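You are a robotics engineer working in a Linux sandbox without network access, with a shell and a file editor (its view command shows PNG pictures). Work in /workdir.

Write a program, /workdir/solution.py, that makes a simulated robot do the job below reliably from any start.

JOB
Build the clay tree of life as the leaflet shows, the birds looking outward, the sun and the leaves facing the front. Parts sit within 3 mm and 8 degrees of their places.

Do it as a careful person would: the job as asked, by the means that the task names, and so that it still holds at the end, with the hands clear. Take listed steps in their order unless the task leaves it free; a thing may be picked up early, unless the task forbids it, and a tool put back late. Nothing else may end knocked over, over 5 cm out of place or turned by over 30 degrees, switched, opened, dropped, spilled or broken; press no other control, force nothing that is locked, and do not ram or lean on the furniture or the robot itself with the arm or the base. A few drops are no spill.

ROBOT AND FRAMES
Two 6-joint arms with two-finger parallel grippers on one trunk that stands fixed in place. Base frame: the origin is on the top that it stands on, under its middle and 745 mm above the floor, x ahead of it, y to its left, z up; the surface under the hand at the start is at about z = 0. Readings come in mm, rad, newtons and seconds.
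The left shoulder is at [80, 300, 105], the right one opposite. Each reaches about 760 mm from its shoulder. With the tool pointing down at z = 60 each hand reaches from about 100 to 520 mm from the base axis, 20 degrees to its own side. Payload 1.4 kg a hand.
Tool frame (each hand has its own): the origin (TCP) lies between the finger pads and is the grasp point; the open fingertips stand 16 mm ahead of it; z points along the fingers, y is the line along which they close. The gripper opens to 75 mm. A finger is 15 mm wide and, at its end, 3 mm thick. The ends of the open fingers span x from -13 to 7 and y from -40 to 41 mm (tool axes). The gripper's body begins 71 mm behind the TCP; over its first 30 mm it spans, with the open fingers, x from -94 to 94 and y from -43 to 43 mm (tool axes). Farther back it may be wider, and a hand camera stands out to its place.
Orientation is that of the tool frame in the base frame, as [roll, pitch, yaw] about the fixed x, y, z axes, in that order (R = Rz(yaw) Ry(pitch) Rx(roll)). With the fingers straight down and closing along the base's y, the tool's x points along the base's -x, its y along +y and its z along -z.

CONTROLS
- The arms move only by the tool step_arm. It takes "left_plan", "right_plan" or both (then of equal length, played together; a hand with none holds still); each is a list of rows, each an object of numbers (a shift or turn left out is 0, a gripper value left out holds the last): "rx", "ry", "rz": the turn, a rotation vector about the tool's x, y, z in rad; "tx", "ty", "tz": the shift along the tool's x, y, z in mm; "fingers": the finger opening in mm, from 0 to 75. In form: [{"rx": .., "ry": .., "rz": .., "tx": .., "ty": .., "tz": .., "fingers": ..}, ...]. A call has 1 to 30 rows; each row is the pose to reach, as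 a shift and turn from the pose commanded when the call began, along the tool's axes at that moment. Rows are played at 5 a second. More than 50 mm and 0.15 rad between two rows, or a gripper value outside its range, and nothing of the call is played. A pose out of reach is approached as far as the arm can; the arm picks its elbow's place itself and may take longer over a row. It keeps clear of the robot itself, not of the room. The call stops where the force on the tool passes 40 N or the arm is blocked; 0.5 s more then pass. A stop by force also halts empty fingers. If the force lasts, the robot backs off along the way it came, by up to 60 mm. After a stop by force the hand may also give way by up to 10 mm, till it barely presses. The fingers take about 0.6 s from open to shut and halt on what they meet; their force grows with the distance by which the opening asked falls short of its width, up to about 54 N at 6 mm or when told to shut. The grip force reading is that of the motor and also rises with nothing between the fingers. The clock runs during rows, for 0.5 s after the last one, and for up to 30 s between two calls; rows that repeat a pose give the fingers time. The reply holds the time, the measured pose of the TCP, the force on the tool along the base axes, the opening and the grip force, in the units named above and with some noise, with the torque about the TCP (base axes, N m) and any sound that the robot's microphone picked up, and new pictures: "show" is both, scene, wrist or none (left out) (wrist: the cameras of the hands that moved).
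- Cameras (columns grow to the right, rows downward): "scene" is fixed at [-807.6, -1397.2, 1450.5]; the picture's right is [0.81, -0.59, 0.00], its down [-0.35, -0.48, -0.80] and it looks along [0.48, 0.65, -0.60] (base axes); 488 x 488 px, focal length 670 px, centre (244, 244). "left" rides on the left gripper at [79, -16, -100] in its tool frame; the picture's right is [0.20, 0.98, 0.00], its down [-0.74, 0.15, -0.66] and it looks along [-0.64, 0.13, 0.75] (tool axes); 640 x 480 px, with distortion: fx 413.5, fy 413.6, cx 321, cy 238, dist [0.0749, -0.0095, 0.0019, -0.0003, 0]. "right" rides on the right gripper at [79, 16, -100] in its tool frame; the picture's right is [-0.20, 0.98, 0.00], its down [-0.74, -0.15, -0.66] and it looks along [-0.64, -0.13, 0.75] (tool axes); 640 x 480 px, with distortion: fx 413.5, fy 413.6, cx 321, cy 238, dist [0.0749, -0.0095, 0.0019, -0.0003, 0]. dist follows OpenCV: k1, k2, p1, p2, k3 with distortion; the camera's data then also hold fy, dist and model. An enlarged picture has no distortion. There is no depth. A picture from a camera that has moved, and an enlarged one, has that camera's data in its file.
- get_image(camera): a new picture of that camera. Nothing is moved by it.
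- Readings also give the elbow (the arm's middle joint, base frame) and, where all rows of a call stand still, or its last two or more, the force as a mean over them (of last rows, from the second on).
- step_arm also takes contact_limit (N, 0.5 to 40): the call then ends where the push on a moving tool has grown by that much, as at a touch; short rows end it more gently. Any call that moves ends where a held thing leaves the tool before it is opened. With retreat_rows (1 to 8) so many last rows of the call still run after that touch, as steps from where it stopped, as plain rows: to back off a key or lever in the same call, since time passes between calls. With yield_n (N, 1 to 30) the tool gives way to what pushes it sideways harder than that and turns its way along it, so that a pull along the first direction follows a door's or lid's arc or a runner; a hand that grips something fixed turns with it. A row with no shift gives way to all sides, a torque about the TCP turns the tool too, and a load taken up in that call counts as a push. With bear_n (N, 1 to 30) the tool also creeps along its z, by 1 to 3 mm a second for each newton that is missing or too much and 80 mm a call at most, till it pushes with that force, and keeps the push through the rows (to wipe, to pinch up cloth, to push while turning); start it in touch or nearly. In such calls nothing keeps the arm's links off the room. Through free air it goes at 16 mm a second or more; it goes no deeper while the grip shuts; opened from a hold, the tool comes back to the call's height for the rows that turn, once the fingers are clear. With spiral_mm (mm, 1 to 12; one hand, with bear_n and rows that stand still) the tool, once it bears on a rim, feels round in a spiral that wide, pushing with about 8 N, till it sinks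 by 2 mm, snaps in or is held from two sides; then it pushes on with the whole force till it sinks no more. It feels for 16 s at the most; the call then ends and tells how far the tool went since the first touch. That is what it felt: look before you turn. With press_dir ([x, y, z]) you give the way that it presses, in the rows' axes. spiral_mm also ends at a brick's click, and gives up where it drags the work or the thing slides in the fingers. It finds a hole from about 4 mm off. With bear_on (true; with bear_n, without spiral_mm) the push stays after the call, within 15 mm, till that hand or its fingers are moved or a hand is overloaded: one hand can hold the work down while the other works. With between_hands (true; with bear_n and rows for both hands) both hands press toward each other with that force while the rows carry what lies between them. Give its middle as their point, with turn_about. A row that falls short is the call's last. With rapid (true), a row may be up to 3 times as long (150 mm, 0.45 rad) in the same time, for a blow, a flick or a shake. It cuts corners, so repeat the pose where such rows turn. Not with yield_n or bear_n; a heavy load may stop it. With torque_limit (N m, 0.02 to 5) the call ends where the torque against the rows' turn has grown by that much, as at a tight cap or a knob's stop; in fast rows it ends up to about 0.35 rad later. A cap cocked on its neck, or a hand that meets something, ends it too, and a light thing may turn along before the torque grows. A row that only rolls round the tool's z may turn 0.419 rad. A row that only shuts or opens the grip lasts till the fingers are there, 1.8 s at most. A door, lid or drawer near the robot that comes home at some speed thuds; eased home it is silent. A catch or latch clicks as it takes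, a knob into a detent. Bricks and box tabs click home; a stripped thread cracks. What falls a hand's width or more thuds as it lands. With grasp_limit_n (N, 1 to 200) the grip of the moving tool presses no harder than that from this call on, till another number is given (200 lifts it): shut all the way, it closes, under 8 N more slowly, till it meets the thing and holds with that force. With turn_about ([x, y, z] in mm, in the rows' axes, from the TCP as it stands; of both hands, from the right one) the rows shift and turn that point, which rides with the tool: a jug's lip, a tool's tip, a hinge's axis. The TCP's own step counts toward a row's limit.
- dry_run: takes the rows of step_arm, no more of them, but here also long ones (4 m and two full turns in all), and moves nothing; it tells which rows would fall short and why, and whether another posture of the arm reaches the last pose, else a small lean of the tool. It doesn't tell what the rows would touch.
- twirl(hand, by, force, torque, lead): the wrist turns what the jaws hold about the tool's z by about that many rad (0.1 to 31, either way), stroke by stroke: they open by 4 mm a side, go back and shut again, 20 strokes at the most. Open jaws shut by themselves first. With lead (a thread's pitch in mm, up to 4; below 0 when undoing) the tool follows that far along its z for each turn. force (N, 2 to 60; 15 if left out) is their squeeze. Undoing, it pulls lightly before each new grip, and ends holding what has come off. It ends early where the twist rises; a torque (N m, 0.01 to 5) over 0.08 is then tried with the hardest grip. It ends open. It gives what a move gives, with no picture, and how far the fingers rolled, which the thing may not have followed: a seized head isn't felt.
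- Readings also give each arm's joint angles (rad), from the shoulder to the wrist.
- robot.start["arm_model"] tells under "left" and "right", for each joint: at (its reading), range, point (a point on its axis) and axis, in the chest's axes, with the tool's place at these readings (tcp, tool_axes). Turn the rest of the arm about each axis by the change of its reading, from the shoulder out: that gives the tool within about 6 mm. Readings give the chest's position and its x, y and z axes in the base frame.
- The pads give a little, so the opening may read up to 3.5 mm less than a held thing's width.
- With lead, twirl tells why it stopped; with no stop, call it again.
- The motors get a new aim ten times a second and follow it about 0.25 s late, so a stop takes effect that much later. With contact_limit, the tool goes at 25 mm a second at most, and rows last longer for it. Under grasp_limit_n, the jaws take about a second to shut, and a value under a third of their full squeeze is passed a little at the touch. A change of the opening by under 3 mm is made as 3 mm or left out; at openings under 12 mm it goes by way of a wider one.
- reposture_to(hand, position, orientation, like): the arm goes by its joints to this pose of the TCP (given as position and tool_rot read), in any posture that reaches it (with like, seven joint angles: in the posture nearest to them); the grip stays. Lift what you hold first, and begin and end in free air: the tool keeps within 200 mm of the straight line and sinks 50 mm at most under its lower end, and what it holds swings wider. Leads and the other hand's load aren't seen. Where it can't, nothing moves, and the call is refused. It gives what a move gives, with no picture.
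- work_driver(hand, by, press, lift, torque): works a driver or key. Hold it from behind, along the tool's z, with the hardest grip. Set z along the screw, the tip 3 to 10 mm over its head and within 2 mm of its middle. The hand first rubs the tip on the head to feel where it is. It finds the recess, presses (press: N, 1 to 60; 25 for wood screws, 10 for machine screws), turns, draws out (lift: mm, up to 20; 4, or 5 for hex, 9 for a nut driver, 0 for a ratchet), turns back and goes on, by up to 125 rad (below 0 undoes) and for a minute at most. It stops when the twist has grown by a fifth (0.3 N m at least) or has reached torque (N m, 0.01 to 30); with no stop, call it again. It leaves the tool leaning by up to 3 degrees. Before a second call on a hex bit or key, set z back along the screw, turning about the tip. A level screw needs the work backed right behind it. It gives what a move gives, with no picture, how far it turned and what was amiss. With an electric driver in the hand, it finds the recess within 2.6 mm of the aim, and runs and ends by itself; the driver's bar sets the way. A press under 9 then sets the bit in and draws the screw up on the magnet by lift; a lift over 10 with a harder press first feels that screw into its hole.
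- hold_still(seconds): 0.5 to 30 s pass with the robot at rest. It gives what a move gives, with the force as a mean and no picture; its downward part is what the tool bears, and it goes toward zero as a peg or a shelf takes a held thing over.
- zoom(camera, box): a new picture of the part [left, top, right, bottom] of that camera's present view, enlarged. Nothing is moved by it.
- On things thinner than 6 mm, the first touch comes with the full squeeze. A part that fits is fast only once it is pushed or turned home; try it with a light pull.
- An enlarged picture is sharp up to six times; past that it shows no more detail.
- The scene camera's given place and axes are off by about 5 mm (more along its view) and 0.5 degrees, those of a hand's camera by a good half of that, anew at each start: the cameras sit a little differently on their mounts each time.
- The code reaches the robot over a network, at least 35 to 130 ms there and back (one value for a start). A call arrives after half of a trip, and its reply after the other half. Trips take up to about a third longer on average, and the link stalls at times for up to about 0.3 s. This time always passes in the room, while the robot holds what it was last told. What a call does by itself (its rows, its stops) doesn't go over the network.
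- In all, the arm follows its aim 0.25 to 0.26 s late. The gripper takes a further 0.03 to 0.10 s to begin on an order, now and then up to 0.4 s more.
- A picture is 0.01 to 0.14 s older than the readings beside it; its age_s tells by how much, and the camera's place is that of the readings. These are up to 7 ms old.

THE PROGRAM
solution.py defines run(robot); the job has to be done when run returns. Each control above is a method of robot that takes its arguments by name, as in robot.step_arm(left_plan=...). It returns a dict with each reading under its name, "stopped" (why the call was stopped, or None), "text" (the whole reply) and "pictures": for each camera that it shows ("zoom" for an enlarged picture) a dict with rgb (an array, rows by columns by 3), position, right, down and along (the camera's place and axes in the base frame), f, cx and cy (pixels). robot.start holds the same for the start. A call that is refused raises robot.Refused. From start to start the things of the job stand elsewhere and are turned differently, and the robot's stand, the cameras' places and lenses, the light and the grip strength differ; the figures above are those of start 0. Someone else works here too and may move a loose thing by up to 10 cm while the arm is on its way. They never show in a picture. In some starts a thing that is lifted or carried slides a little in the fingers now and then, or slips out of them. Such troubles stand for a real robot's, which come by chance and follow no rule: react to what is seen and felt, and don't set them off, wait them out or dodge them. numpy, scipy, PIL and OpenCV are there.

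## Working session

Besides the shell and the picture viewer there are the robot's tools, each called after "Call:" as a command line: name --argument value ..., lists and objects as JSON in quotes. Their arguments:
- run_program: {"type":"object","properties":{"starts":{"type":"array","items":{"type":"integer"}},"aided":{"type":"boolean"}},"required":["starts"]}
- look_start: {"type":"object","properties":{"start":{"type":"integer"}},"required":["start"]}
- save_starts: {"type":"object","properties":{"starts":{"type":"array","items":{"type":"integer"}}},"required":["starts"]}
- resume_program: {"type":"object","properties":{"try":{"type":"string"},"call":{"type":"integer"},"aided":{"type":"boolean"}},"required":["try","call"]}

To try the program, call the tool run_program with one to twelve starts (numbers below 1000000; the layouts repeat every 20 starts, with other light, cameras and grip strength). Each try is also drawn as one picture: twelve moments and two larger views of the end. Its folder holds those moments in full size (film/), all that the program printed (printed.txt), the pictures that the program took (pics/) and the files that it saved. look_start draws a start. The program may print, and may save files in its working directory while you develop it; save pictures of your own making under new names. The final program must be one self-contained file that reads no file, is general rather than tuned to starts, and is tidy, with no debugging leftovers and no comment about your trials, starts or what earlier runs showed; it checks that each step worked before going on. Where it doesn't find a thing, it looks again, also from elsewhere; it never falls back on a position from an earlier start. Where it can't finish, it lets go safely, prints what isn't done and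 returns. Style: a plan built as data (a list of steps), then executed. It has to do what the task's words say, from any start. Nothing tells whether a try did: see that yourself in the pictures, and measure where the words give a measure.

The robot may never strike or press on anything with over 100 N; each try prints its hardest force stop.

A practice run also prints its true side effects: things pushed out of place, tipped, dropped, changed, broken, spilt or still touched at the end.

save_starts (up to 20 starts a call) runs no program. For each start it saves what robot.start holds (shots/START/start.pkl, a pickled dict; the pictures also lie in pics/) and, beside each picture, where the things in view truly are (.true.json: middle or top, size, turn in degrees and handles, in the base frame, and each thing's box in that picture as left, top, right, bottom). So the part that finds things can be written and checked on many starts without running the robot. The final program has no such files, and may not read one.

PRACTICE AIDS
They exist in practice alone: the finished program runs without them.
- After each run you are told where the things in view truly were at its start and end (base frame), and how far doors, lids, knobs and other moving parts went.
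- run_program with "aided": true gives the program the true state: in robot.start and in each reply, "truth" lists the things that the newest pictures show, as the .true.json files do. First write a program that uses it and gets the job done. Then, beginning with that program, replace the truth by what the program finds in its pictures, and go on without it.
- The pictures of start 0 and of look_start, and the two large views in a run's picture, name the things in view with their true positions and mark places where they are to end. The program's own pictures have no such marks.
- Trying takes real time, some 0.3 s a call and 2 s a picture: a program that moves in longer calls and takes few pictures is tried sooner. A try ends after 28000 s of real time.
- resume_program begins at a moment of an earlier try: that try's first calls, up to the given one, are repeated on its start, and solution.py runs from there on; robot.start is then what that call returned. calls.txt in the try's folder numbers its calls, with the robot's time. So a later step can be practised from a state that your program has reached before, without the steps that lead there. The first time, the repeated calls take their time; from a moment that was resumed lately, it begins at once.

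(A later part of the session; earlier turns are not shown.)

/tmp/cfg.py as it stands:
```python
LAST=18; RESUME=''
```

```bash
cd /workdir; cat src/e_arm.py
```

```text
# --------------------------------------------------------------------------- the arms

JOINTS = [0, 1, 3, 4, 5, 6]                                   # the third reading is of a fixed joint
FRICTION = np.array([6.5, 3.5, 17.5, 13, 11.5, 12]) * 1e-3    # rad by which each joint trails its command,
LOAD_FRICTION = np.array([0, 2.1, 0, 0, 0, 0]) * 1e-3         # and more for each N m that it bears
BACKLASH = np.array([1.5, .5, .2, .3, .8, .4]) * 1e-3         # rad by which each link trails its motor
SAG = np.array([0, 1.2, 1, 10, 10, 0]) * 1e-3                 # rad by which each link gives to 1 N m
DROOP = np.array([0, 3, 4.5, 11, 12, 0]) * 1e-10              # rad for each mm^3 of clay held and mm of its lever
LINK_DOUBT = np.diag([.6, .6, .5, .002, .002, .002]) ** 2     # what no reading tells of a camera's pose, mm and rad
MASSES = np.array([1.4, 1.0, .45, .4, .8])
JOINT_MARGIN = .06
OPEN = 75.0
SHORTFALLS = 'out of reach', "would meet the robot's body"


class Setback(Exception):
    """A step went wrong in a way that a new attempt may mend."""


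def hand_turn(yaw, pitch, roll=0):
    """The tool pointing down, then leaning by pitch with its fingertips toward yaw, and sideways by roll."""
    return about(Z, yaw) @ about(-Y, pitch) @ about(X, roll + 0 * yaw) @ np.diag([-1., 1, -1])


# A finger's sections: the place along the tool's z, where it begins and ends along x, and its thickness.
FINGER = np.array([(-60, -94, 7, 23), (-47, -94, 7, 20), (-33, -50, 7, 14.9), (-15, -29.2, 7, 7.2), (1, -18.2, 7, 4),
                   (15.5, -5.3, 5.4, 2.9)])


@cache
def hand_shape(gap, side):
    """The gripper as a camera sees it."""
    def finger(sign):
        rings = [[(x, sign * (gap / 2 + y), z) for x, y in [(front, 0), (front, thick), (back, thick), (back, 0)][::sign]]
                 for z, back, front, thick in FINGER]
        return skin([[np.mean(rings[0], 0)] * 4] + rings + [[np.mean(rings[-1], 0)] * 4], 'dark')

    rails, faces, paint = block('dark', [(0, 0, 0, -84), (52, 45, 0, -84), (52, 45, 0, -58), (0, 0, 0, -58)])
    return Shape(finger(1), finger(-1), (rails - 43 * X, faces, paint),
                 lathe('dark', 8, [(0, -240), (34, -240), (34, -84), (0, -84)], -44 * X),
                 knob('dark', (88, -18 * side, -110), 19))


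@cache
def hand_spheres(gap, side):
    """Spheres (x, y, z, radius) that fill the gripper and its camera."""
    spheres = []
    for z in (14.5, 10.5, 6, 1, -5, -12, -20, -29, -39, -51):
        back, front, thick = (np.interp(z, FINGER[:, 0], column) for column in FINGER.T[1:])
        row = np.linspace(back + thick / 2, front - thick / 2, int((front - back) / max(thick, 5)) + 2)
        spheres += [(x, sign * (gap + thick) / 2, z, thick / 2) for x in row for sign in (1, -1)]
    spheres += [(x, y, -71, 13) for x in (-84, -64, -44, -24, -4) for y in (-34, -17, 0, 17, 34)]
    spheres += [(-44, 0, z, 30) for z in (-100, -125, -150)] + [(-80, 0, -95, 18), (86, -17 * side, -108, 20)]
    spheres += [(x, -side * (x + 44) / 7.6, -114, 7) for x in (-5, 10, 25, 40, 55)]
    return np.array(spheres)


class Chain:
    """An arm's kinematics as the robot tells them, for many postures at once."""

    def __init__(self, model, chest):
        self.rest = np.array(model['at'])[JOINTS]
        self.low, self.high = np.array(model['range'])[JOINTS].T
        self.pivots = chest(np.array(model['point'])[JOINTS])
        self.axes = unit(np.array(model['axis'])[JOINTS]) @ chest.R.T
        self.tool = chest * Pose.from_axes(model['tcp'], model['tool_axes'])
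        self.cross = np.cross(np.eye(3), self.axes[:, None])

    def forward(self, q):
        """The tool's pose, and a point on each joint's axis with that axis."""
        change = (np.asarray(q) - self.rest)[..., None, None]
        turns = np.eye(3) + np.sin(change) * self.cross + (1 - np.cos(change)) * (self.cross @ self.cross)
        link, pivots, axes = Pose(np.zeros(np.shape(q)[:-1] + (3,))), [], []
        for j, (pivot, axis) in enumerate(zip(self.pivots, self.axes)):
            link = link * Pose(pivot - turns[..., j, :, :] @ pivot, turns[..., j, :, :])
            pivots.append(link.p + link.R @ pivot)
            axes.append(link.R @ axis)
        return link * self.tool, np.stack(pivots, -2), np.stack(axes, -2)

    def load(self, q):
        """The torque of the arm's own weight at each joint, N m."""
        tool, pivots, axes = self.forward(q)
        centres = np.concatenate([(pivots[..., 1:4, :] + pivots[..., 2:5, :]) / 2, pivots[..., 4:5, :],
                                  tool([-30, 0, -110])[..., None, :]], -2)
        borne = np.triu(np.ones((6, 5)), -1) * MASSES
        moment = borne @ centres - borne.sum(1)[:, None] * pivots
        return 9.81e-3 * (np.cross(moment, -Z) * axes).sum(-1)

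    def solve(self, goal, near=None, margin=0.0):
        """Joint angles for tool poses, and by how much each is missed (mm, or 1/200 rad)."""
        if near is None:
            towards = goal.p - 130 * goal.up - self.pivots[0]
            swing = np.arctan2(towards[..., 1], towards[..., 0])
            twist = np.arctan2(-goal.R[..., 0, 1], goal.R[..., 1, 1])
            near = self.rest + np.multiply.outer(swing, np.eye(6)[0] * self.axes[0, 2]) + np.multiply.outer(
                wrap(twist - swing, 2 * np.pi), np.eye(6)[5] * self.axes[5, 2])
        q = np.clip(near + 0 * goal.p[..., :1], self.low + margin, self.high - margin)
        for damping in (900, 400, 100, 25, 25, 9, 9, 4, 4, 1, 1, 1, 1, 1):
            tool, pivots, axes = self.forward(q)
            error = np.concatenate([goal.p - tool.p, 200 * turn_vector(goal.R @ tool.R.swapaxes(-1, -2))], -1)
            if length(error).max() < .002:
                break
            slopes = np.concatenate([np.cross(axes, tool.p[..., None, :] - pivots), 200 * axes], -1)
            normal = slopes @ slopes.swapaxes(-1, -2) + damping * np.eye(6)
            step = np.linalg.solve(normal, slopes @ error[..., None])[..., 0]
            step /= np.maximum(np.abs(step).max(-1, keepdims=True) / .5, 1)
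            q = np.clip(q + step, self.low + margin, self.high - margin)
        return q, length(error)


class Calibration:
    """Where links and hand camera truly are, in the frame of the mat's grid, for given motor angles."""

    SPREAD = np.r_[[.03] * 6, [.4] * 3, [.006] * 3, [.001, .0005, .001, .003, .003, .001], [15] * 3, .02, .02, .5]

    def __init__(self, chain, mount):
        self.chain, self.told_mount, self.seen_mount, self.samples = chain, mount, mount, []
        self.use(np.zeros(len(self.SPREAD)))

    def use(self, values):
        self.values = values
        self.offsets, shift, twist, sag, place, lean = np.split(values * self.SPREAD, [6, 9, 12, 18, 21])
        self.sag = SAG + sag
        self.mount = Pose(shift, turn(twist)) * self.seen_mount
        self.base = Pose(place).turned(turn(lean), self.chain.tool.p)

    def links(self, motors, play):
        return motors + self.offsets + self.sag * self.chain.load(motors) - BACKLASH * play

    def motors(self, links, play):
        return links - self.offsets - self.sag * self.chain.load(links - self.offsets) + BACKLASH * play

    def camera(self, motors, play):
        return self.base * self.chain.forward(self.links(motors, play))[0] * self.mount

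    def errors(self, samples=None):
        """How each view of the grid differs from what the arm tells, less whole squares: at the camera, at the mat."""
        motors, play, views = zip(*samples or self.samples)
        camera = self.camera(np.array(motors), np.array(play))
        shift = [view.camera.p for view in views] - camera.p
        twist = turn_vector([view.camera.R for view in views] @ camera.R.swapaxes(-1, -2))
        below = (shift + np.cross(twist, [view.reach for view in views]))[:, :2]
        return np.c_[shift[:, :2] + wrap(below, GRID) - below, shift[:, 2], twist], wrap(below, GRID)

    def camera_by_grid(self, motors, play, view):
        """A camera's pose as the arm tells it, bettered by its view of the grid where that agrees."""
        camera = self.camera(motors, play)
        if view:
            (step,), (below,) = self.errors([(motors, play, view)])
            if length(below) < 4:
                return camera.nudged(LINK_DOUBT @ np.linalg.solve(LINK_DOUBT + view.doubt, step), camera.p)
        return camera

    def fit(self, untied=0):
        """Fit the arm to the views of the grid, leaving out the x and y of the untied ones."""
        doubts = [view.doubt for *_, view in self.samples] + LINK_DOUBT
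        whiten = np.linalg.inv(np.linalg.cholesky(doubts + np.multiply.outer(untied, np.diag([1e6, 1e6, 0, 0, 0, 0]))))

        def misfit(values):
            self.use(values)
            return np.r_[rotated(whiten, self.errors()[0]).ravel(), values]

        self.use(least_squares(misfit, self.values, loss='soft_l1', max_nfev=12).x)

    def slide(self, by):
        self.use(self.values + np.r_[np.zeros(18), by, np.zeros(4)] / self.SPREAD)

    def find_mount(self, pictures, side):
        """Where the camera sits on the hand, from where the open fingertips show in its pictures."""
        pictures = [Picture(p.rgb, p.focal, p.centre, self.told_mount) for p in pictures]
        fingers = Fit(pictures, hand_shape(OPEN, side), Pose(), (3, 3, 3, .2, .2, .2), search=9, focus=(np.zeros(3), 50))
        self.seen_mount = fingers.pose.inverse() * self.told_mount

    def first_fit(self):
        """The grid tells places only to within a square: fit heights and turns first, then tie in view after view."""
        untied = np.ones(len(self.samples))
        self.fit(untied)
        self.slide(self.errors()[1][np.argmin([np.trace(view.doubt) for *_, view in self.samples])])
        while untied.any():
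            untied[np.where(untied, length(self.errors()[1]), np.inf).argmin()] = 0
            self.fit(untied)


class Arm:
    """One arm with its gripper and camera. Postures are true link angles, poses are in the mat's frame."""

    def __init__(self, robot, side):
        self.robot, self.side, self.sign, start = robot, side, 1 if side == 'left' else -1, robot.start
        self.chain = Chain(start['arm_model'][side], Pose.from_axes(start['chest position'], start['chest axes']))
        self.motors, self.play, self.bias = self.chain.rest, np.zeros(6), np.zeros(6)
        self.read(start)
        self.command = self.told
        self.lens = start['pictures'][side]
        self.calibration = Calibration(self.chain, self.told.inverse() * camera_of(self.lens))
        self.held = self.carrier = None

    def read(self, reply):
        self.reply, self.gap, self.squeeze = reply, reply[f'{self.side}_finger_gap'], reply[f'{self.side}_grip_force']
        self.told = Pose(reply[f'{self.side}_position'],
                         Rotation.from_euler('xyz', reply[f'{self.side}_tool_rot']).as_matrix())
        self.motors = self.chain.solve(self.told, np.array(reply[f'{self.side}_joint angles'])[JOINTS])[0]

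    @property
    def posture(self):
        return self.calibration.links(self.motors, self.play)

    @property
    def pose(self):
        return self.tool_at(self.posture)

    def emptied(self):
        twin = copy(self)
        twin.held = None
        return twin

    def tool_at(self, posture):
        return self.calibration.base * self.chain.forward(posture)[0]

    @property
    def camera(self):
        return self.pose * self.calibration.mount

    def nudge(self, step):
        """Correct where the hand is by what its camera shows close by."""
        self.calibration.base = self.calibration.base.nudged(step, self.pose.p)

    def forget_nudges(self):
        self.calibration.use(self.calibration.values)

    def solve(self, goal, near=None, margin=JOINT_MARGIN):
        return self.chain.solve(self.calibration.base.inverse() * goal, near, margin)

    def between(self, a, b, spacing=22):
        """Postures from a to b, by default a brisk row apart."""
        path = self.tool_at(np.linspace(a, b, 5))
        count = max(length(np.diff(path.p, axis=0)).sum() / spacing, 275 * np.abs(b - a).max() / spacing, 1)
        return np.linspace(a, b, int(np.ceil(count)) + 1)[1:]

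    def anchor(self):
        """Command a pose outright, so that later rows count from a pose that is known."""
        self.command = self.told
        self.read(self.robot.reposture_to(
            hand=self.side, position=self.command.p.tolist(), like=list(self.reply[f'{self.side}_joint angles']),
            orientation=Rotation.from_matrix(self.command.R).as_euler('xyz').tolist()))

    def send(self, poses, fingers=None, **options):
        """One call of rows to poses in the robot's own frame."""
        steps = self.command.inverse() * poses
        rows = [dict(zip(('tx', 'ty', 'tz', 'rx', 'ry', 'rz'), row))
                for row in np.c_[steps.p, turn_vector(steps.R)].tolist()]
        if fingers is not None:
            rows = [dict(row, fingers=float(fingers)) for row in rows]
        self.read(self.robot.step_arm(**{f'{self.side}_plan': rows}, **options))
        self.command = poses[-1]
        trouble = self.reply['stopped'] or next((words for words in SHORTFALLS if words in self.reply['text']), None)
        if trouble:
            self.anchor()
            raise Setback(f'the {self.side} arm stopped: {trouble}')

    def run_through(self, commands, fingers=None):
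        """Command motor angles row by row, with more rows where a step would be too long."""
        commands = np.vstack([self.chain.solve(self.command, self.motors)[0], commands])
        commands = np.clip(commands, self.chain.low + .003, self.chain.high - .003)
        poses = self.chain.forward(commands)[0]
        parts = np.ceil(np.maximum(length(np.diff(poses.p, axis=0)) / 46, poses[:-1].angle_to(poses[1:]) / 8) + 1e-9)
        rows = np.vstack([np.linspace(a, b, int(n) + 1)[1:] for a, b, n in zip(commands, commands[1:], parts)])
        for chunk in np.array_split(rows, -(-len(rows) // 30)):
            self.send(self.chain.forward(chunk)[0], fingers)

    def friction(self):
        return FRICTION + LOAD_FRICTION * np.abs(self.chain.load(self.motors))

    def trim(self, postures):
        """What to add to the motors' aims: what was learnt of their errors, and a lead against the load in the hand."""
        if not self.held:
            return self.bias
        tool, pivots, axes = self.chain.forward(postures)
        levers = (np.cross(tool.p[..., None, :] - pivots, -Z) * axes).sum(-1)
        return self.bias - DROOP * self.held.shape.volume * levers

    def plays_along(self, postures):
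        """Which side of its backlash each joint is on at each of some postures, passed one after the other."""
        plays, last = [self.play], self.posture
        for posture in postures:
            moved = np.abs(posture - last) > 6e-4
            plays.append(np.where(moved, np.sign(posture - last), plays[-1]))
            last = np.where(moved, posture, last)
        return np.array(plays[1:])

    def sweep(self, postures, fingers=None):
        """A brisk move through postures, the commands leading by what friction will hold back."""
        plays = self.plays_along(postures)
        aims = self.calibration.motors(postures, plays) + self.trim(postures)
        lead = plays * self.friction()
        self.run_through(np.vstack([aims + lead, aims[-1] + lead[-1], aims[-1] + lead[-1], aims[-1]]), fingers)
        self.play = plays[-1]

    def inch(self, goal, pace=2.5, learn=True):
        """A slow straight move in small surges, which keep the joints from sticking; returns how far it is off."""
        start = self.pose
        count = int(np.ceil(max(length(goal.p - start.p), 2 * start.angle_to(goal)) / (4 * pace) + 1e-9))
        postures, miss = self.solve(start.towards(goal, np.arange(1, count + 1) / count), self.posture, 0)
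        if miss.max() > 2:
            raise Setback(f'the {self.side} arm cannot reach that far')
        plays = self.plays_along(postures)
        aims = self.calibration.motors(postures, plays)
        surge = np.where(plays == 0, 1, plays) * self.friction()
        line = aims + self.trim(postures)
        beats = [(aim, push * 1.25) for aim, push in zip(line, surge)] + [(line[-1], surge[-1] * k) for k in (1.25, 1.1)]
        self.run_through([aim + sign * push for aim, push in beats for sign in (1, 1, -1, -1)] + [line[-1]])
        self.play = plays[-1]
        if learn:
            self.bias = np.clip(self.bias + .45 * (aims[-1] - self.motors), -.04, .04)
        return self.pose.p - goal.p

    def settle(self, goal, within, tries=3):
        """Go straight to a pose in free air, and try again while it is missed by more than within (mm, or x, y, z)."""
        for _ in range(tries):
            if length(self.inch(goal) / within) < 1:
                return

    def set_fingers(self, opening, **options):
        self.send(Pose([self.command.p] * 3, [self.command.R] * 3), opening, **options)

    def release(self, opening):
        """Let what is held rest where it is, and open the fingers."""
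        self.held = None
        self.run_through([self.motors + self.bias] * 3, opening)

    def placed(self, data):
        """A picture of this hand's camera, at the camera's true place."""
        told = camera_of(data) * self.calibration.told_mount.inverse()
        self.motors = self.chain.solve(told, self.motors)[0]
        picture = Picture.of(data, self.calibration.camera(self.motors, self.play))
        picture.hands = [(hand_shape(round(self.gap), self.sign), self.calibration.mount.inverse())]
        return picture

    def look(self):
        return self.placed(self.robot.get_image(camera=self.side)['pictures'][self.side])

    def look_at(self, points, most=4.0):
        """An enlarged picture of the part of the view that holds some points."""
        lens, size = self.lens, np.array(self.lens['rgb'].shape[1::-1])
        local = self.camera.inverse()(points)
        uv = [lens['cx'], lens['cy']] + lens['f'] * local[:, :2] / np.maximum(local[:, 2:], 1)
        span = size * np.clip((np.ptp(uv, axis=0) / size).max(), 1 / most, .98)
        corner = np.clip((uv.min(0) + uv.max(0) - span) / 2, 0, size - span)
        box = np.r_[corner, corner + span].astype(int).tolist()
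        return self.placed(self.robot.zoom(camera=self.side, box=box)['pictures']['zoom'])
```

```bash
cd /workdir; cat src/a_geometry.py src/d_vision.py
```

```text
from collections import Counter, namedtuple
from contextlib import suppress
from copy import copy
from functools import cache, cached_property, lru_cache
from itertools import chain, islice, product
from operator import attrgetter

import cv2
import numpy as np
from scipy.optimize import least_squares
from scipy.spatial import cKDTree
from scipy.spatial.distance import cdist
from scipy.spatial.transform import Rotation

# --------------------------------------------------------------------------- geometry

X, Y, Z = np.eye(3)


def length(v):
    return np.linalg.norm(v, axis=-1)


def unit(v):
    v = np.asarray(v, float)
    return v / np.maximum(length(v)[..., None], 1e-12)


def turn(vector):
    """Rotation matrix of a rotation vector, or of each of many."""
    return Rotation.from_rotvec(np.array(vector, float)).as_matrix()


def turn_vector(matrix):
    return Rotation.from_matrix(np.array(matrix)).as_rotvec()


def about(axis, degrees):
    return turn(np.multiply.outer(np.radians(degrees), axis))


def turn_onto(a, b):
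    """The shortest rotation that takes direction a to direction b."""
    axis = np.cross(a, b)
    return turn(unit(axis) * np.arctan2(length(axis), np.dot(a, b)))


def angle_between(a, b):
    return np.degrees(np.arccos(np.clip((unit(a) * unit(b)).sum(-1), -1, 1)))


def wrap(value, period):
    return (value + period / 2) % period - period / 2


def rotated(matrix, vector):
    return (matrix @ np.asarray(vector, float)[..., None])[..., 0]


def in_radians(spread):
    """Three lengths and three angles, the angles in radians."""
    return np.r_[spread[:3], np.radians(spread[3:])]


def combinations(*values):
    """One array for each list of values, which together run through all their combinations."""
    return np.array(list(product(*values)), float).T


class Pose:
    """A rigid transform, or many of them: position p (mm) and rotation matrix R."""

    def __init__(self, p=(0, 0, 0), R=np.eye(3)):
        self.p, self.R = np.array(p, float), np.array(R, float)

    @classmethod
    def from_axes(cls, p, axes):
        return cls(p, Rotation.from_matrix(np.transpose(axes)).as_matrix())

    def __mul__(self, other):
        return Pose(self.p + rotated(self.R, other.p), self.R @ other.R)

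    def __call__(self, points):
        points = np.asarray(points, float)
        return points @ self.R.swapaxes(-1, -2) + (self.p[:, None] if self.p.ndim == points.ndim == 2 else self.p)

    def __getitem__(self, index):
        return Pose(self.p[index], np.broadcast_to(self.R, self.p.shape + (3,))[index])

    def inverse(self):
        back = self.R.swapaxes(-1, -2)
        return Pose(-rotated(back, self.p), back)

    def shifted(self, by):
        return Pose(self.p + by, self.R)

    def turned(self, matrix, pivot):
        return Pose(pivot + rotated(matrix, self.p - pivot), matrix @ self.R)

    def nudged(self, step, pivot):
        """Turned about a point by the rotation vector step[3:], and shifted by step[:3]."""
        return self.turned(turn(step[3:]), pivot).shifted(step[:3])

    def step_from(self, other, point):
        """The nudge, about a point of the other pose's frame, that leads from that pose to this one."""
        return np.r_[self(point) - other(point), turn_vector(self.R @ other.R.T)]

    def towards(self, other, shares):
        return Pose(self.p + np.multiply.outer(shares, other.p - self.p),
                    turn(np.multiply.outer(shares, turn_vector(other.R @ self.R.T))) @ self.R)

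    def angle_to(self, other):
        return np.degrees(length(turn_vector(other.R @ self.R.swapaxes(-1, -2))))

    @property
    def up(self):
        return self.R[..., 2]

    @property
    def yaw(self):
        return np.degrees(np.arctan2(self.R[1, 0] - self.R[0, 1], self.R[0, 0] + self.R[1, 1]))

    @property
    def tilt(self):
        return angle_between(self.up, Z)


# --------------------------------------------------------------------------- seeing

PALETTE = np.array(list(COLOURS.values()), np.float32)
DARK, WHITE, WOOD = map(COLOUR_NAMES.index, ('dark', 'white', 'wood'))
UNKNOWN = -1
WHOLE = (np.zeros(3), np.inf)
SCORE = attrgetter('score')
SEEN, FOUND, CERTAIN = .25, .36, .55      # scores of a fit: where a thing is expected, anywhere, and beyond doubt
GLIMPSE = 60                              # points of an outline that are too few to tell that a thing is gone


def camera_of(data):
    return Pose.from_axes(data['position'], [data['right'], data['down'], data['along']])


class Picture:
    """An undistorted picture with the place of the camera that took it."""

    def __init__(self, rgb, focal, centre, camera):
        some = rgb[::4, ::4].reshape(-1, 3).astype(float)
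        greys = some[(np.ptp(some, axis=1) < .22 * some.max(1)) & (some.mean(1) > 85)]
        grey = np.median(greys, 0) if len(greys) > .03 * len(some) else np.full(3, 140.)
        self.raw, self.balance = rgb, (grey.mean() / grey).astype(np.float32)
        self.focal, self.centre, self.camera = np.array(focal, float), np.array(centre, float), camera
        self.size = np.array(rgb.shape[1::-1])
        self.hands = []     # the (shape, pose in the camera's frame) that hide part of the view

    @classmethod
    def of(cls, data, camera):
        rgb, focal, centre = data['rgb'], (data['f'], data.get('fy', data['f'])), (data['cx'], data['cy'])
        if 'dist' in data:
            lens = np.array([[focal[0], 0, centre[0] - .5], [0, focal[1], centre[1] - .5], [0, 0, 1]])
            maps = cv2.initUndistortRectifyMap(lens, np.array(data['dist'], float), None, lens, rgb.shape[1::-1],
                                               cv2.CV_32FC1)
            rgb = cv2.remap(rgb, *maps, cv2.INTER_CUBIC, borderMode=cv2.BORDER_REPLICATE)
        return cls(rgb, focal, centre, camera)

    @property
    def rgb(self):
        return self.raw * self.balance

    def taken_from(self, camera):
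        twin = copy(self)
        twin.camera = camera
        return twin

    def pixels(self, local):
        """Where points of the camera's frame show."""
        return self.centre + self.focal * local[..., :2] / np.maximum(local[..., 2:], 1)

    def project(self, points):
        return self.pixels(self.camera.inverse()(points))

    def rays(self, uv):
        flat = (np.asarray(uv, float) - self.centre) / self.focal
        return np.concatenate([flat, np.ones_like(flat[..., :1])], -1)

    def on_level(self, uv, height):
        ray = self.rays(uv) @ self.camera.R.T
        return self.camera.p + ray * (height - self.camera.p[2]) / np.minimum(ray[..., 2:], -1e-3)

    def holds(self, uv, margin=0):
        return ((uv > margin) & (uv < self.size - margin)).all(-1)

    @cached_property
    def uncovered(self):
        """A mask of the pixels that no hand covers."""
        mask = np.ones(self.size[::-1], np.uint8)
        for shape, place in self.hands:
            corners = place(shape.points)[shape.faces[shape.facing(place.inverse().p)]]
            for triangle in self.pixels(corners[corners[..., 2].min(1) > 5]):
                cv2.fillConvexPoly(mask, triangle.astype(np.int32), 0)
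        return cv2.erode(mask, np.ones((7, 7), np.uint8), borderValue=0) > 0

    def shows(self, points):
        u, v = np.clip(self.project(points), 0, self.size - 1).astype(int).T
        return self.uncovered[v, u]

    @lru_cache(12)
    def blurred(self, blur):
        return cv2.GaussianBlur(self.rgb, (0, 0), blur)

    def sample(self, uv, blur):
        return cv2.remap(self.blurred(blur), (uv - .5).astype(np.float32), None, cv2.INTER_LINEAR,
                         borderMode=cv2.BORDER_REPLICATE)


def likeness(rgb, paint):
    """How well colours agree with paints (indices that broadcast), whatever the shading: 0 to 1."""
    def split(colour):
        level = colour.mean(-1)
        chroma = (colour - level[..., None]) / (level[..., None] + 8)
        return level, chroma, np.sqrt((chroma ** 2).sum(-1)) + 1e-6

    level, chroma, strength = split(rgb)
    _, wanted, wanted_strength = split(PALETTE[paint])
    hue = (chroma * wanted).sum(-1) / (strength * wanted_strength)
    coloured = np.exp((hue - 1) / .045) * np.clip(strength / wanted_strength * 2.5 - .5, 0, 1)
    white = np.clip(2 - strength / .2, 0, 1) * np.clip(level / 30 - 1.5, 0, 1)
    dark = np.clip(3 - level / 55, 0, 1)
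    return np.where(paint == DARK, dark, np.where(paint == WHITE, white, coloured))


def cast(picture, things, uv):
    """Depth and face of the nearest of some (shape, pose) at each pixel."""
    depth, face = np.full(len(uv), np.inf), np.full(len(uv), UNKNOWN)
    for shape, pose in things:
        seen = picture.camera.inverse() * pose
        local = seen(shape.points)
        flat = picture.pixels(local)
        if (flat.min(0) > uv.max(0)).any() or (flat.max(0) < uv.min(0)).any():
            continue
        front = np.flatnonzero(shape.facing(seen.inverse().p) & (local[shape.faces, 2].min(1) > 5))
        corners = flat[shape.faces[front]]
        low, high = corners.min(1), corners.max(1)
        near = ((high > uv.min(0)) & (low < uv.max(0))).all(1)
        front, corners, low, high = front[near], corners[near], low[near], high[near]
        i, k = np.nonzero((uv[:, :1] >= low[:, 0]) & (uv[:, :1] <= high[:, 0])
                          & (uv[:, 1:] >= low[:, 1]) & (uv[:, 1:] <= high[:, 1]))
        d = corners[k] - uv[i, None]
        w = d[:, [1, 2, 0], 0] * d[:, [2, 0, 1], 1] - d[:, [1, 2, 0], 1] * d[:, [2, 0, 1], 0]
        inside = (w <= 0).all(1) & (w.sum(1) < -1e-9)
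        i, k, w = i[inside], front[k[inside]], w[inside]
        z = w.sum(1) / (w / local[shape.faces[k], 2]).sum(1)
        np.minimum.at(depth, i, z)
        nearest = z <= depth[i]
        face[i[nearest]] = k[nearest]
    return depth, face


class Outline:
    """Points on the edges of a shape that a picture should show, with the paint on both their sides.

    focus is a sphere (centre in the shape's frame, radius) beyond which edges are left out.
    """

    def __init__(self, picture, shape, pose, others=(), focus=WHOLE, count=500):
        seen = picture.camera.inverse() * pose
        ends = shape.edges[shape.drawn_edges(seen.inverse().p)]
        local = seen(shape.points[ends])
        flat = picture.pixels(local)
        span = length(flat[:, 1] - flat[:, 0])
        span *= (local[..., 2].min(1) > 20) & (flat.max(1) > 0).all(1) & (flat.min(1) < picture.size).all(1)
        span *= length(np.clip(focus[0], shape.points[ends].min(1), shape.points[ends].max(1)) - focus[0]) < focus[1]
        total = np.cumsum(span)
        marks = np.arange(.5, total[-1], max(total[-1] / (2 * count), 1.5))
        k = np.searchsorted(total, marks)
        self.ends, self.share = ends[k], ((total[k] - marks) / span[k])[:, None]
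        self.points = shape.points[self.ends[:, 0]] * (1 - self.share) + shape.points[self.ends[:, 1]] * self.share
        self.normal = unit(flat[k, 1] - flat[k, 0]) @ [[0, -1], [1, 0]]
        self.uv = picture.pixels(seen(self.points))
        self.paint = self.glare = np.zeros((len(k), 2), int)
        self.keep(picture.holds(self.uv, 5) & (length(self.points - focus[0]) < focus[1]))
        if not len(self.uv):
            return
        probes = self.uv + self.normal * np.array([-.02, .02, -2, 2])[:, None, None]
        depth, face = (a.reshape(4, -1) for a in cast(picture, [(shape, pose)], probes.reshape(-1, 2)))
        z = seen(self.points)[:, 2]
        shown = depth[:2].max(0) > z - .25
        probes = self.uv + self.normal * np.array([-4, 4])[:, None, None]
        screens = [*others, *((hand, picture.camera * place) for hand, place in picture.hands)]
        shown &= cast(picture, screens, probes.reshape(-1, 2))[0].reshape(2, -1).min(0) > z - 3
        face = face[2:].T
        self.paint = np.where(face >= 0, shape.paint[face], UNKNOWN)
        grazing = (shape.normals[face] * unit(seen.inverse().p - self.points)[:, None]).sum(-1)
        self.glare = (face >= 0) * (shape.normals[face] @ pose.R[2] > .6) * np.clip(3.2 - 5 * grazing, 0, .7)
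        self.keep(shown & (self.paint.max(1) >= 0))

    def keep(self, which):
        for name in ('ends', 'share', 'points', 'normal', 'uv', 'paint', 'glare'):
            setattr(self, name, getattr(self, name)[which])

    @property
    def weight(self):
        """Creases within one paint show only where the light favours them."""
        return np.where(self.paint[:, 0] == self.paint[:, 1], .3, 1)

    def agreement(self, before, after):
        """How well the colours on the two sides of candidate edges suit each point."""
        paint = self.paint[:, None]
        like = [likeness(rgb, paint.max(2) * (paint[..., k] < 0) + paint[..., k] * (paint[..., k] >= 0))
                for k, rgb in enumerate((before, after))]
        like = [np.maximum(a, self.glare[:, None, k] * np.clip(rgb.mean(-1) / 30 - 3, 0, 1))     # tops mirror the light
                for k, (a, rgb) in enumerate(zip(like, (before, after)))]
        plain = np.isin(paint.max(2), (WHITE, DARK))
        like = [np.where(paint[..., k] >= 0, .05 + .95 * a, 1 - np.where(plain, 0, .7) * a) for k, a in enumerate(like)]
        return like[0] * like[1]


def contrast(a, b):
    return np.sqrt(((a - b) ** 2).sum(-1)) / (a.mean(-1) + b.mean(-1) + 60)


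def best_shift(picture, outline, reach):
    """The shift in the picture, within reach pixels, that lays an outline best on what is there."""
    step = max(reach / 14, 1.0)
    u, v = np.meshgrid(*[np.arange(-reach, reach + .1, step)] * 2)
    shifts = np.c_[u.ravel(), v.ravel()]
    outline.keep(slice(None, None, len(outline.uv) // 160 + 1))
    gap = outline.normal[:, None] * (1 + step)
    before, after = (picture.sample(outline.uv[:, None] + shifts + side * gap, round(step * .5, 1)) for side in (-1, 1))
    score = outline.weight @ (np.tanh(contrast(before, after) / .12) * outline.agreement(before, after))
    return shifts[np.argmax(score * (1 - .1 * (shifts ** 2).sum(1) / reach ** 2))]


def find_edges(picture, outline, reach):
    """For each point of an outline: how far along its normal the edge is, and how surely."""
    steps = np.arange(-int(reach) - 4, int(reach) + 5)
    line = outline.uv[:, None] + outline.normal[:, None] * steps[:, None]
    along = (outline.normal @ [[0, 1], [-1, 0]])[:, None]
    rgb = sum(picture.sample(line + k * along, .7) for k in (-1, 0, 1)) / 3
    slope = np.sqrt(((rgb[:, 2:] - rgb[:, :-2]) ** 2).sum(-1))[:, 1:-1]
    left, middle, right = slope[:, :-2], slope[:, 1:-1], slope[:, 2:]
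    before, after = rgb[:, :-6], rgb[:, 6:]
    strength = np.tanh(contrast(rgb[:, 1:-5], rgb[:, 5:-1]) / .09) * outline.agreement(before, after)
    strength *= (middle >= left) & (middle > right) & picture.holds(line[:, 3:-3], 3)
    offset = steps[3:-3] + .5 * (left - right) / np.minimum(left - 2 * middle + right, -1e-6)
    best = (np.arange(len(rgb)), np.argmax(strength * np.exp(-.5 * (steps[3:-3] / reach) ** 2), 1))
    return np.clip(offset[best], -reach - 1, reach + 1), strength[best] * outline.weight


def edge_slopes(picture, outline, pose, pivot):
    """How the points of an outline move along their normals as the thing shifts, and turns about a point of it."""
    local = picture.camera.inverse()(pose(outline.points))
    n = outline.normal * picture.focal / local[:, 2:]
    push = np.c_[n, -(n * local[:, :2]).sum(1) / local[:, 2]] @ picture.camera.R.T
    return np.c_[push, np.cross((outline.points - pivot) @ pose.R.T, push)]


class Fit:
    """The pose in which a shape agrees best with some pictures.

    spread holds the doubt about the guess: mm along, then degrees about, the world's axes.
    score tells what share of the outline was found where it belongs, and count how many of its points were in view.
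    sharpness tells how firmly the pixels hold the pose against nudges about pivot, the middle of focus.
    """

    def __init__(self, pictures, shape, guess, spread, others=(), search=4.0, focus=WHOLE):
        self.pose, self.pivot, self.score, self.count, self.scores = guess, focus[0], 0.0, 0, np.zeros(len(pictures))
        prior, pivot = np.diag(in_radians(spread) ** -2), focus[0]

        def outlines():
            return [Outline(picture, shape, self.pose, others, focus) for picture in pictures]

        if search:
            self.shift_into_place(pictures, outlines(), search, prior[:3, :3])
        for reach in (9, 6, 4, 3, 2):
            used = [(k, p, o) for k, (p, o) in enumerate(zip(pictures, outlines())) if len(o.uv) > 8]
            if not used:
                return
            offset, sure = np.concatenate([find_edges(p, o, reach) for _, p, o in used], axis=1)
            slopes = np.concatenate([edge_slopes(p, o, self.pose, pivot) for _, p, o in used])
            share = np.concatenate([np.full(len(o.uv), min(1, 60 / len(o.uv))) for *_, o in used])
            drift, step = self.pose.step_from(guess, pivot), np.zeros(6)
            for scale in reach * np.array([.6, .4, .3, .25, .25]):
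                weighted = slopes.T * sure * share / (scale + (offset - slopes @ step) ** 2 / scale) ** 2
                step = np.linalg.solve(weighted @ slopes + prior, weighted @ offset - prior @ drift)
            self.pose = self.pose.nudged(step, self.pose(pivot))
        found = np.minimum(sure * 2, 1) * np.exp(-.5 * ((offset - slopes @ step) / 1.2) ** 2)
        possible = np.minimum(np.concatenate([o.weight for *_, o in used]) * 2, 1)
        source = np.concatenate([np.full(len(o.uv), k) for k, _, o in used])
        self.scores = np.bincount(source, found, len(pictures)) / (np.bincount(source, possible, len(pictures)) + 3)
        self.score, self.count = found.sum() / (possible.sum() + 3), len(sure)
        self.sharpness, self.middle = weighted @ slopes, self.pose(np.vstack([o.points for *_, o in used]).mean(0))

    def shift_into_place(self, pictures, outlines, search, prior):
        information, pull = prior.copy(), np.zeros(3)
        for picture, outline in zip(pictures, outlines):
            if len(outline.uv) > 8:
                middle = picture.camera.inverse()(self.pose(outline.points.mean(0)))
                scale = picture.focal[0] / middle[2]
                slopes = np.c_[np.eye(2), -middle[:2] / middle[2]] @ picture.camera.R.T
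                information += 4 * slopes.T @ slopes
                pull += 4 * slopes.T @ best_shift(picture, outline, search * scale) / scale
        self.pose = self.pose.shifted(np.linalg.solve(information, pull))


def best_fit(pictures, shape, tries, spread, others=(), focus=WHOLE):
    """The best fit from some (guess, search), the likeliest first, tried until one is certain."""
    fits = []
    for guess, search in tries:
        fits.append(Fit(pictures, shape, guess, spread, others, search, focus))
        if fits[-1].score > CERTAIN:
            break
    return fits[np.argmax([fit.score * (1 - .03 * k) for k, fit in enumerate(fits)])]


def hunt(pictures, shape, pose, others=(), rounds=30):
    """The best fit of a thing that may have turned a good deal: from poses strewn round the best one so far."""
    chance, spread, fits = np.random.default_rng(0), np.array([3, 3, 3, 8, 8, 8]), []
    for k in range(rounds):
        best = max(fits, key=SCORE).pose if k % 3 else pose
        guess = best.nudged(chance.normal(0, bool(k), 6) * in_radians(spread) * [0, 0, 0, 1, 1, 1], best(shape.middle))
        fits.append(Fit(pictures, shape, guess, spread, others, 7, (shape.middle, np.inf)))
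    return max(fits, key=SCORE)
```

```bash
cd /workdir; cat dev/hooks.py; cat dev/vt.py; cat dev/x_go.py; cat dev/go.sh dev/build.sh; sed -n 1,31p runs/021_start0/log.txt | cut -c1-200; ls runs/021_start0 | head -40
```

```text
# ======== dev hooks (never in the final program)
import sys, re, pickle, time, traceback, io, glob, os
TIMES=Counter(); LOG=[]; CALLS=[0]; T0=time.time()
class Counting:
    def __init__(s,robot): s.r=robot; s.start=robot.start; s.Refused=robot.Refused
    def __getattr__(s,name):
        if name.startswith('__'): raise AttributeError(name)
        f=getattr(s.r,name)
        def call(**kw):
            CALLS[0]+=1; t0=time.time(); r=f(**kw); s.clock=r.get('clock'); TIMES[name]+=time.time()-t0
            for t in r.get('truth') or []:
                key=(t['name'],); now=(tuple(t.get('centre',())),t.get('yaw'),t.get('tilt'))
                if now not in TRUTH.setdefault(key,[])[-2:] and 'centre' in t: TRUTH[key].append(now); _truth.append(f"[{CALLS[0]}] {t['name']} {now}")
            extra=[l for l in r['text'].split('\n') if not re.match(r'(clock|(left|right)_[a-z_ ]*|chest [a-z]*|picture.*|truth|(left|right) joints allow.*):',l)]
            if name not in('get_image','zoom') and extra: note('text',name,extra)
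            return r
        return call
_txt=[]; TRUTH={}; _truth=[]
def note(*a):
    f=lambda x: np.array2string(x,precision=1,suppress_small=True,max_line_width=200,separator=' ').replace('[ ','[').replace('  ',' ') if isinstance(x,np.ndarray) else f'{x:.2f}' if isinstance(x,(float,np.floating)) else str(x)
    _txt.append(f'[{CALLS[0]}] '+' '.join(map(f,a)))
def flush():
    open('truth.txt','w').write('\n'.join(_truth)+'\n')
    open('log.txt','w').write('\n'.join(_txt)+'\n'); pickle.dump(LOG,open('log.pkl','wb'))
_placed=Arm.placed
def placed(self,data):
    p=_placed(self,data); p.call=CALLS[0]
    LOG.append(dict(t='pic',call=CALLS[0],side=self.side,data={k:v for k,v in data.items() if k!='rgb'},p=p.camera.p,R=p.camera.R,tp=self.pose.p,tR=self.pose.R,gap=self.gap,motors=self.motors,play=self.play,cmd=self.chain.solve(self.command,self.motors)[0]))
    return p
Arm.placed=placed
_name=lambda s:next((k for k,v in SHAPES.items() if v is s),None) or next((('hand',g,sd) for sd in(1,-1) for g in range(80) if (g,sd) in _hands and _hands[g,sd] is s),None)
_hands={}; _hs=hand_shape
def hand_shape(g,sd): _hands[int(g),sd]=_hs(g,sd); return _hands[int(g),sd]
_pp=lambda P:(P.p,P.R)
_fit=Fit.__init__; QUIET=[False]
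def fit_init(self,pictures,shape,guess,spread,others=(),search=4.0,focus=WHOLE):
    _fit(self,pictures,shape,guess,spread,others,search,focus)
    LOG.append(dict(t='fit',call=CALLS[0],kind=_name(shape),pics=[(getattr(p,'call',None),_pp(p.camera),[(_name(s),_pp(q)) for s,q in p.hands]) for p in pictures],guess=_pp(guess),pose=_pp(self.pose),spread=spread,search=search,focus=focus,score=self.score,scores=self.scores,others=[(_name(s),_pp(q)) for s,q in others],quiet=QUIET[0]))
    if not QUIET[0]: note(f' fit#{len(LOG)-1}',_name(shape),'/'.join(f'{s:.2f}' for s in self.scores),'d',self.pose(focus[0])-guess(focus[0]),np.degrees(turn_vector(self.pose.R@guess.R.T)))
Fit.__init__=fit_init
def after(cls,name,what):
    f=getattr(cls,name)
    def g(self,*a,**k):
        r=f(self,*a,**k); note(*what(self,r,*a,**k)); return r
    setattr(cls,name,g)
after(Arm,'inch',lambda s,r,g,*a,**k:('  inch',s.side,'off',r,'deg',float(s.pose.angle_to(g)),'F',np.array(s.reply[s.side+'_force'])))
after(Arm,'set_fingers',lambda s,r,o,**k:('  fingers',o,'gap',s.gap,'force',s.reply[s.side+'_grip_force']))
def _off(a):
    c=copy(a.calibration); c.use(c.values); return a.pose.p-c.base(a.chain.forward(a.posture)[0].p)
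after(Placing,'sight',lambda s,r,*a:(' SIGHT' if s.arm.held else ' CHECK','xy',s.error.p[:2],'over',s.error.p[2]-(s.seat.rise if s.arm.held else 0),'lean',np.degrees(s.error.up[:2]),'yaw',s.error.yaw,'offsets',_off(s.arm),_off(s.watcher),'gap',s.arm.gap,'chi',_chi()))
after(Placing,'view_tree',lambda s,r,*a:(' TREE',*(('yaw',wrap(s.bough.place.yaw,180),'at',s.bough.place.p,'lean',np.degrees(s.bough.pose.up[:2])) if s.bough else ()),*(('trunk',s.tree[0].pose.p,s.tree[0].pose.yaw) if s.tree else ()),'offsets',_off(s.arm),_off(s.watcher),'chi',_chi()))
_S=[None]; _si=Sightings.__init__
def sinit(s,*a): _S[0]=s; _si(s,*a)
Sightings.__init__=sinit
def _chi():
    out=[]
    for arm,thing,seen,pivot,w in _S[0].found: e=(arm.pose*seen).step_from(thing.pose,pivot); out.append(round(e@w@e))
    return '/'.join(map(str,out))
_hold=measure_hold
def measure_hold(room,arm):
    b=arm.held.place; r=_hold(room,arm); d=arm.held.place.step_from(b,b.inverse().p); note(' HOLD',r,'moved',d[:3],np.degrees(d[3:]),'gap',arm.gap); return r
_hunt=hunt
def hunt(*a,**k):
    q=QUIET[0]; QUIET[0]=True; n=len(LOG)
    try: r=_hunt(*a,**k)
    finally: QUIET[0]=q; del LOG[n:]
    if not q: note(' HUNT',_name(a[1]),r.score,'turned',float(r.pose.angle_to(a[2])))
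    return r
after(Job,'redirect',lambda s,r,*a:(' REDIRECT to',r.support.kind,r.pose().p,'tilt',r.pose().tilt,'cost',s.carry.cost))
after(Job,'fetch',lambda s,r,*a:(' TARGET',r.support.kind,r.pose().p,'tilt',r.pose().tilt))
_print=print
def print(*a):
    note('PRINT',*a)
    if sys.exc_info()[0] and not isinstance(sys.exc_info()[1],Setback): note(traceback.format_exc())
    if not str(a[0]).startswith('Setback'): _print(*a)
_work=Job.work_on
def work_on(self,step):
    note('STEP',step.name); _work(self,step); save_state(self,str(len(self.built)-1) if step.name in self.built else f'c{CALLS[0]}')
Job.work_on=work_on
_clear=Job.get_clear
def get_clear(self): save_state(self,f'c{CALLS[0]}'); _clear(self)
Job.get_clear=get_clear
after(Arm,'sweep',lambda s,r,P,*a:('  sweep',s.side,len(P),'off',s.pose.p-s.tool_at(P[-1]).p))
after(Placing,'arrive',lambda s,r:(' watcher at',s.watcher.pose(s.watcher.calibration.mount.p)-s.mouth,'own',s.arm.pose(s.arm.calibration.mount.p)-s.mouth))
_take=grip
def grip(room,c):
    yw=lambda g:round(np.degrees(np.arctan2(-g.R[0,1],g.R[1,1]))); g=c.thing.pose*c.grasp
    note('TAKE',c.thing.kind,c.thing.pose.p,c.arm.side,'yaw',yw(g),'->',yw(c.arm.tool_at(c.arrival)),'pitch',round(np.degrees(np.arccos(-c.grasp.up[2]))),'roll',round(np.degrees(np.arcsin(c.grasp.R[2,1]))),'cost',c.cost,'lies',c.thing.pose.tilt); return _take(room,c)
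_survey=Job.survey
def survey(self,*a,**k):
    QUIET[0]=True
    try: return _survey(self,*a,**k)
    finally:
        QUIET[0]=False
        for t in self.room.things:
            if t not in self.built.values() or t.kind=='trunk': note('  found',t.kind,t.pose.p,'yaw',t.pose.yaw,'tilt',t.pose.tilt)
        note('area',self.room.area)
        for n,t in self.built.items():
            if t.seat: e=t.seat.error_of(t); note('  built',n,e.p,'tilt',e.tilt,'yaw',e.yaw,'world',t.pose.p)
        save_state(self,f'c{CALLS[0]}' if len(self.built)>1 else '0')
Job.survey=survey
class _P(pickle.Pickler):
    def persistent_id(s,o):
        if isinstance(o,Counting): return 'robot'
        if isinstance(o,type) and globals().get(o.__name__) is o and o.__module__==Job.__module__: return o.__name__
        if isinstance(o,np.ndarray) and o.ndim==3 and o.dtype==np.uint8: return 'rgb'
def save_state(job,name):
    with open(f'state_{name}.pkl','wb') as f: _P(f).dump((CALLS[0],job))
    note('STATE',name,'call',CALLS[0],'real',round(time.time()-T0),'cpu',round(time.process_time()),{k:round(v) for k,v in TIMES.items()}); flush()
def load_state(path,robot):
    u=pickle.Unpickler
    class U(u):
        def persistent_load(s,k): return robot if k=='robot' else np.zeros((480,640,3),np.uint8) if k=='rgb' else globals()[k]
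    CALLS[0],job=U(open(path,'rb')).load(); return job
_shift=shift_trunk
def shift_trunk(room,trunk,by): note('SHIFT',by); _shift(room,trunk,by); note(' shifted to',trunk.pose.p,trunk.pose.yaw)
# dev helpers: load src, draw fits
import glob,pickle,sys,time
from PIL import Image
for _f in sorted(glob.glob('/workdir/src/[a-y]_*.py')): exec(compile(open(_f).read(),_f,'exec'))
np.set_printoptions(precision=2,suppress=True,linewidth=190)
def views(run): return {v['i']:v for v in pickle.load(open(f'/tmp/views_{run}.pkl','rb'))}
def pic(v): return Picture(v['rgb'],(v['f'],v['fy']),(v['cx'],v['cy']),Pose(v['p'],v['R']))
def draw(p,things,others=(),label='',crop=True,size=370,flip=True,focus=None):
    im=np.ascontiguousarray(np.clip(p.rgb,0,255).astype(np.uint8)); os_=[Outline(p,s,T,others,focus or WHOLE,250) for s,T in things]
    uv=np.concatenate([o.uv for o in os_]) if os_ else np.zeros((0,2))
    lo,hi=np.zeros(2),p.size*1.
    if crop and len(uv): lo=np.maximum(uv.min(0)-20,0); hi=np.minimum(uv.max(0)+20,p.size)
    lo=lo.astype(int); hi=hi.astype(int); k=size/max(hi-lo) if crop else size/p.size[0]
    im=cv2.resize(im[lo[1]:hi[1],lo[0]:hi[0]],None,fx=k,fy=k,interpolation=cv2.INTER_CUBIC if k>1 else cv2.INTER_AREA)
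    for o in os_:
        if not len(o.uv): continue
        off,sure=find_edges(p,o,2)
        for u,e,s in zip((o.uv-lo)*k,off,sure):
            cv2.circle(im,(int(u[0]*16-8),int(u[1]*16-8)),12,(0,255,0) if abs(e)<1.2 and s>.1 else (255,255,0) if s>.1 else (255,0,255),-1,cv2.LINE_AA,4)
    if flip: im=np.ascontiguousarray(im[::-1,::-1])
    cv2.putText(im,label,(3,12),0,.42,(255,255,255),1); return im
def mont(ims,W=1500,out='/tmp/m.png'):
    x=y=h=0; M=np.zeros((8000,W,3),np.uint8)
    for i in ims:
        if x+i.shape[1]>W: x=0;y+=h;h=0
        M[y:y+i.shape[0],x:x+i.shape[1]]=i; x+=i.shape[1]+2; h=max(h,i.shape[0]+2)
    Image.fromarray(M[:y+h]).save(out)
TRUE=dict(left={'holder':(245,288,25),'pink flower':(245,346,25),'yellow flower':(245,404,25),'candle':(245,462,9),'leaf':(330,289,25),'bird':(330,347,25),'pear':(330,404,25),'bead':(330,462,9),'long bough':(460,315,9),'trunk':(330,95,9)},
 right={'holder':(330,-226,25),'pink flower':(330,-168,25),'yellow flower':(245,-168,25),'candle':(245,-342,9),'leaf':(245,-283,25),'bird':(245,-225,25),'apple':(330,-284,25),'sun':(330,-342,9),'short bough':(460,-260,9),'trunk':(330,95,9)})
import os,json
def runlog(run):
    L=pickle.load(open(f'/workdir/runs/{run}/log.pkl','rb')); P=[e for e in L if e['t']=='pic']
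    F=sorted(glob.glob(f'/workdir/runs/{run}/pics/*.png'),key=lambda f:int(os.path.basename(f).split('_')[0]))
    for e,f in zip(P[::-1],F[::-1]): e['file']=f
    return L
def rgb_of(run,e):
    return np.array(Image.open(e['file']).convert('RGB'))
def picture(run,e): 
    p=Picture.of(dict(e['data'],rgb=rgb_of(run,e)),Pose(e['p'],e['R'])); p.call=e['call']; return p
def load_job(path,robot=None):
    class U(pickle.Unpickler):
        def persistent_load(s,k): return robot if k=='robot' else np.zeros((480,640,3),np.uint8) if k=='rgb' else globals()[k]
    return U(open('/workdir/runs/'+path,'rb')).load()[1]
def run(robot):
    robot=Counting(robot)
    try:
        job=load_state('/workdir/runs/'+RESUME,robot) if RESUME else Job(robot)
        if LAST<18: del PLAN[LAST:]; Job.inspect=lambda s:0
        if 'tamper' in globals(): tamper(job,robot)
        job.troubles=Setback,robot.Refused,ValueError,LookupError
        ok=job.run()
        print('ok' if ok else 'GAVE UP','left to do:',[s.name for s in job.remaining()])
    except Exception: note(traceback.format_exc()); _print(traceback.format_exc()[-400:])
    flush()
#!/bin/sh
# go.sh LAST [RUN/state_N.pkl]
cd /workdir; echo "LAST=$1; RESUME='$2'" > /tmp/cfg.py; dev/build.sh /tmp/cfg.py ${X:-dev/x_go.py}
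#!/bin/sh
# build.sh [experiment.py] : with an experiment the dev hooks are added
cd /workdir
if [ -n "$1" ]; then cat src/*.py dev/hooks.py "$@" > solution.py; else cat src/*.py > solution.py; fi
python3 -m py_compile solution.py
[0] START 19 /workdir/runs/021_start0
[3]   sweep left 10 off [-2.4 -0.7 2. ]
[4]   sweep right 11 off [-3.5 1.3 1.8]
[5]   sweep left 21 off [1.5 1.9 -1. ]
[7]   sweep left 7 off [-1.9 -0.5 0.5]
[9]   sweep left 7 off [-2.1 -0.2 -1.5]
[11]   sweep left 14 off [0.1 1.9 -2.8]
[13]   sweep left 12 off [-1.3 1.8 3.3]
[15]   sweep left 19 off [-0.7 -0.9 0.4]
[17]   sweep left 11 off [-1. -0.1 0.3]
[19]   sweep left 8 off [0.6 1.2 -0.5]
[21]   sweep left 27 off [-0.2 -0.9 2. ]
[23]   sweep left 12 off [1.3 1. -1.5]
[25]   sweep left 7 off [-2.4 -1. -0.3]
[27]   sweep left 19 off [-0.8 1.3 1.9]
[29]   sweep left 22 off [-2. -1.2 -1.2]
[30]   sweep right 20 off [0.7 -1.7 -1.8]
[32]   sweep right 8 off [-1. -1. -2.5]
[34]   sweep right 13 off [-1.2 -1. -0.5]
[36]   sweep right 18 off [0.5 1. -0.4]
[38]   sweep right 10 off [0.3 -0. -0.3]
[40]   sweep right 6 off [-0.3 0.1 -0.7]
[42]   sweep right 20 off [-1.1 -3.9 3.1]
[44]   sweep right 10 off [-1.1 -2.2 1.8]
[46]   sweep right 21 off [0.1 0.6 -1.3]
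[49]   sweep right 42 off [-1.1 1.1 -0.1]
[51]   sweep right 9 off [-1.1 -1. -1.4]
[53]   sweep right 5 off [-0.8 0. -1.1]
[55]   sweep right 23 off [-0.7 0.8 -0.2]
[56]   sweep left 15 off [0.7 1.9 -0.4]
[58]   sweep left 6 off [-1.5 0.9 0.9]
calls.txt
film
film.png
log.pkl
log.txt
pics
printed.txt
solution.py
state_0.pkl
state_c618.pkl
truth.txt
```

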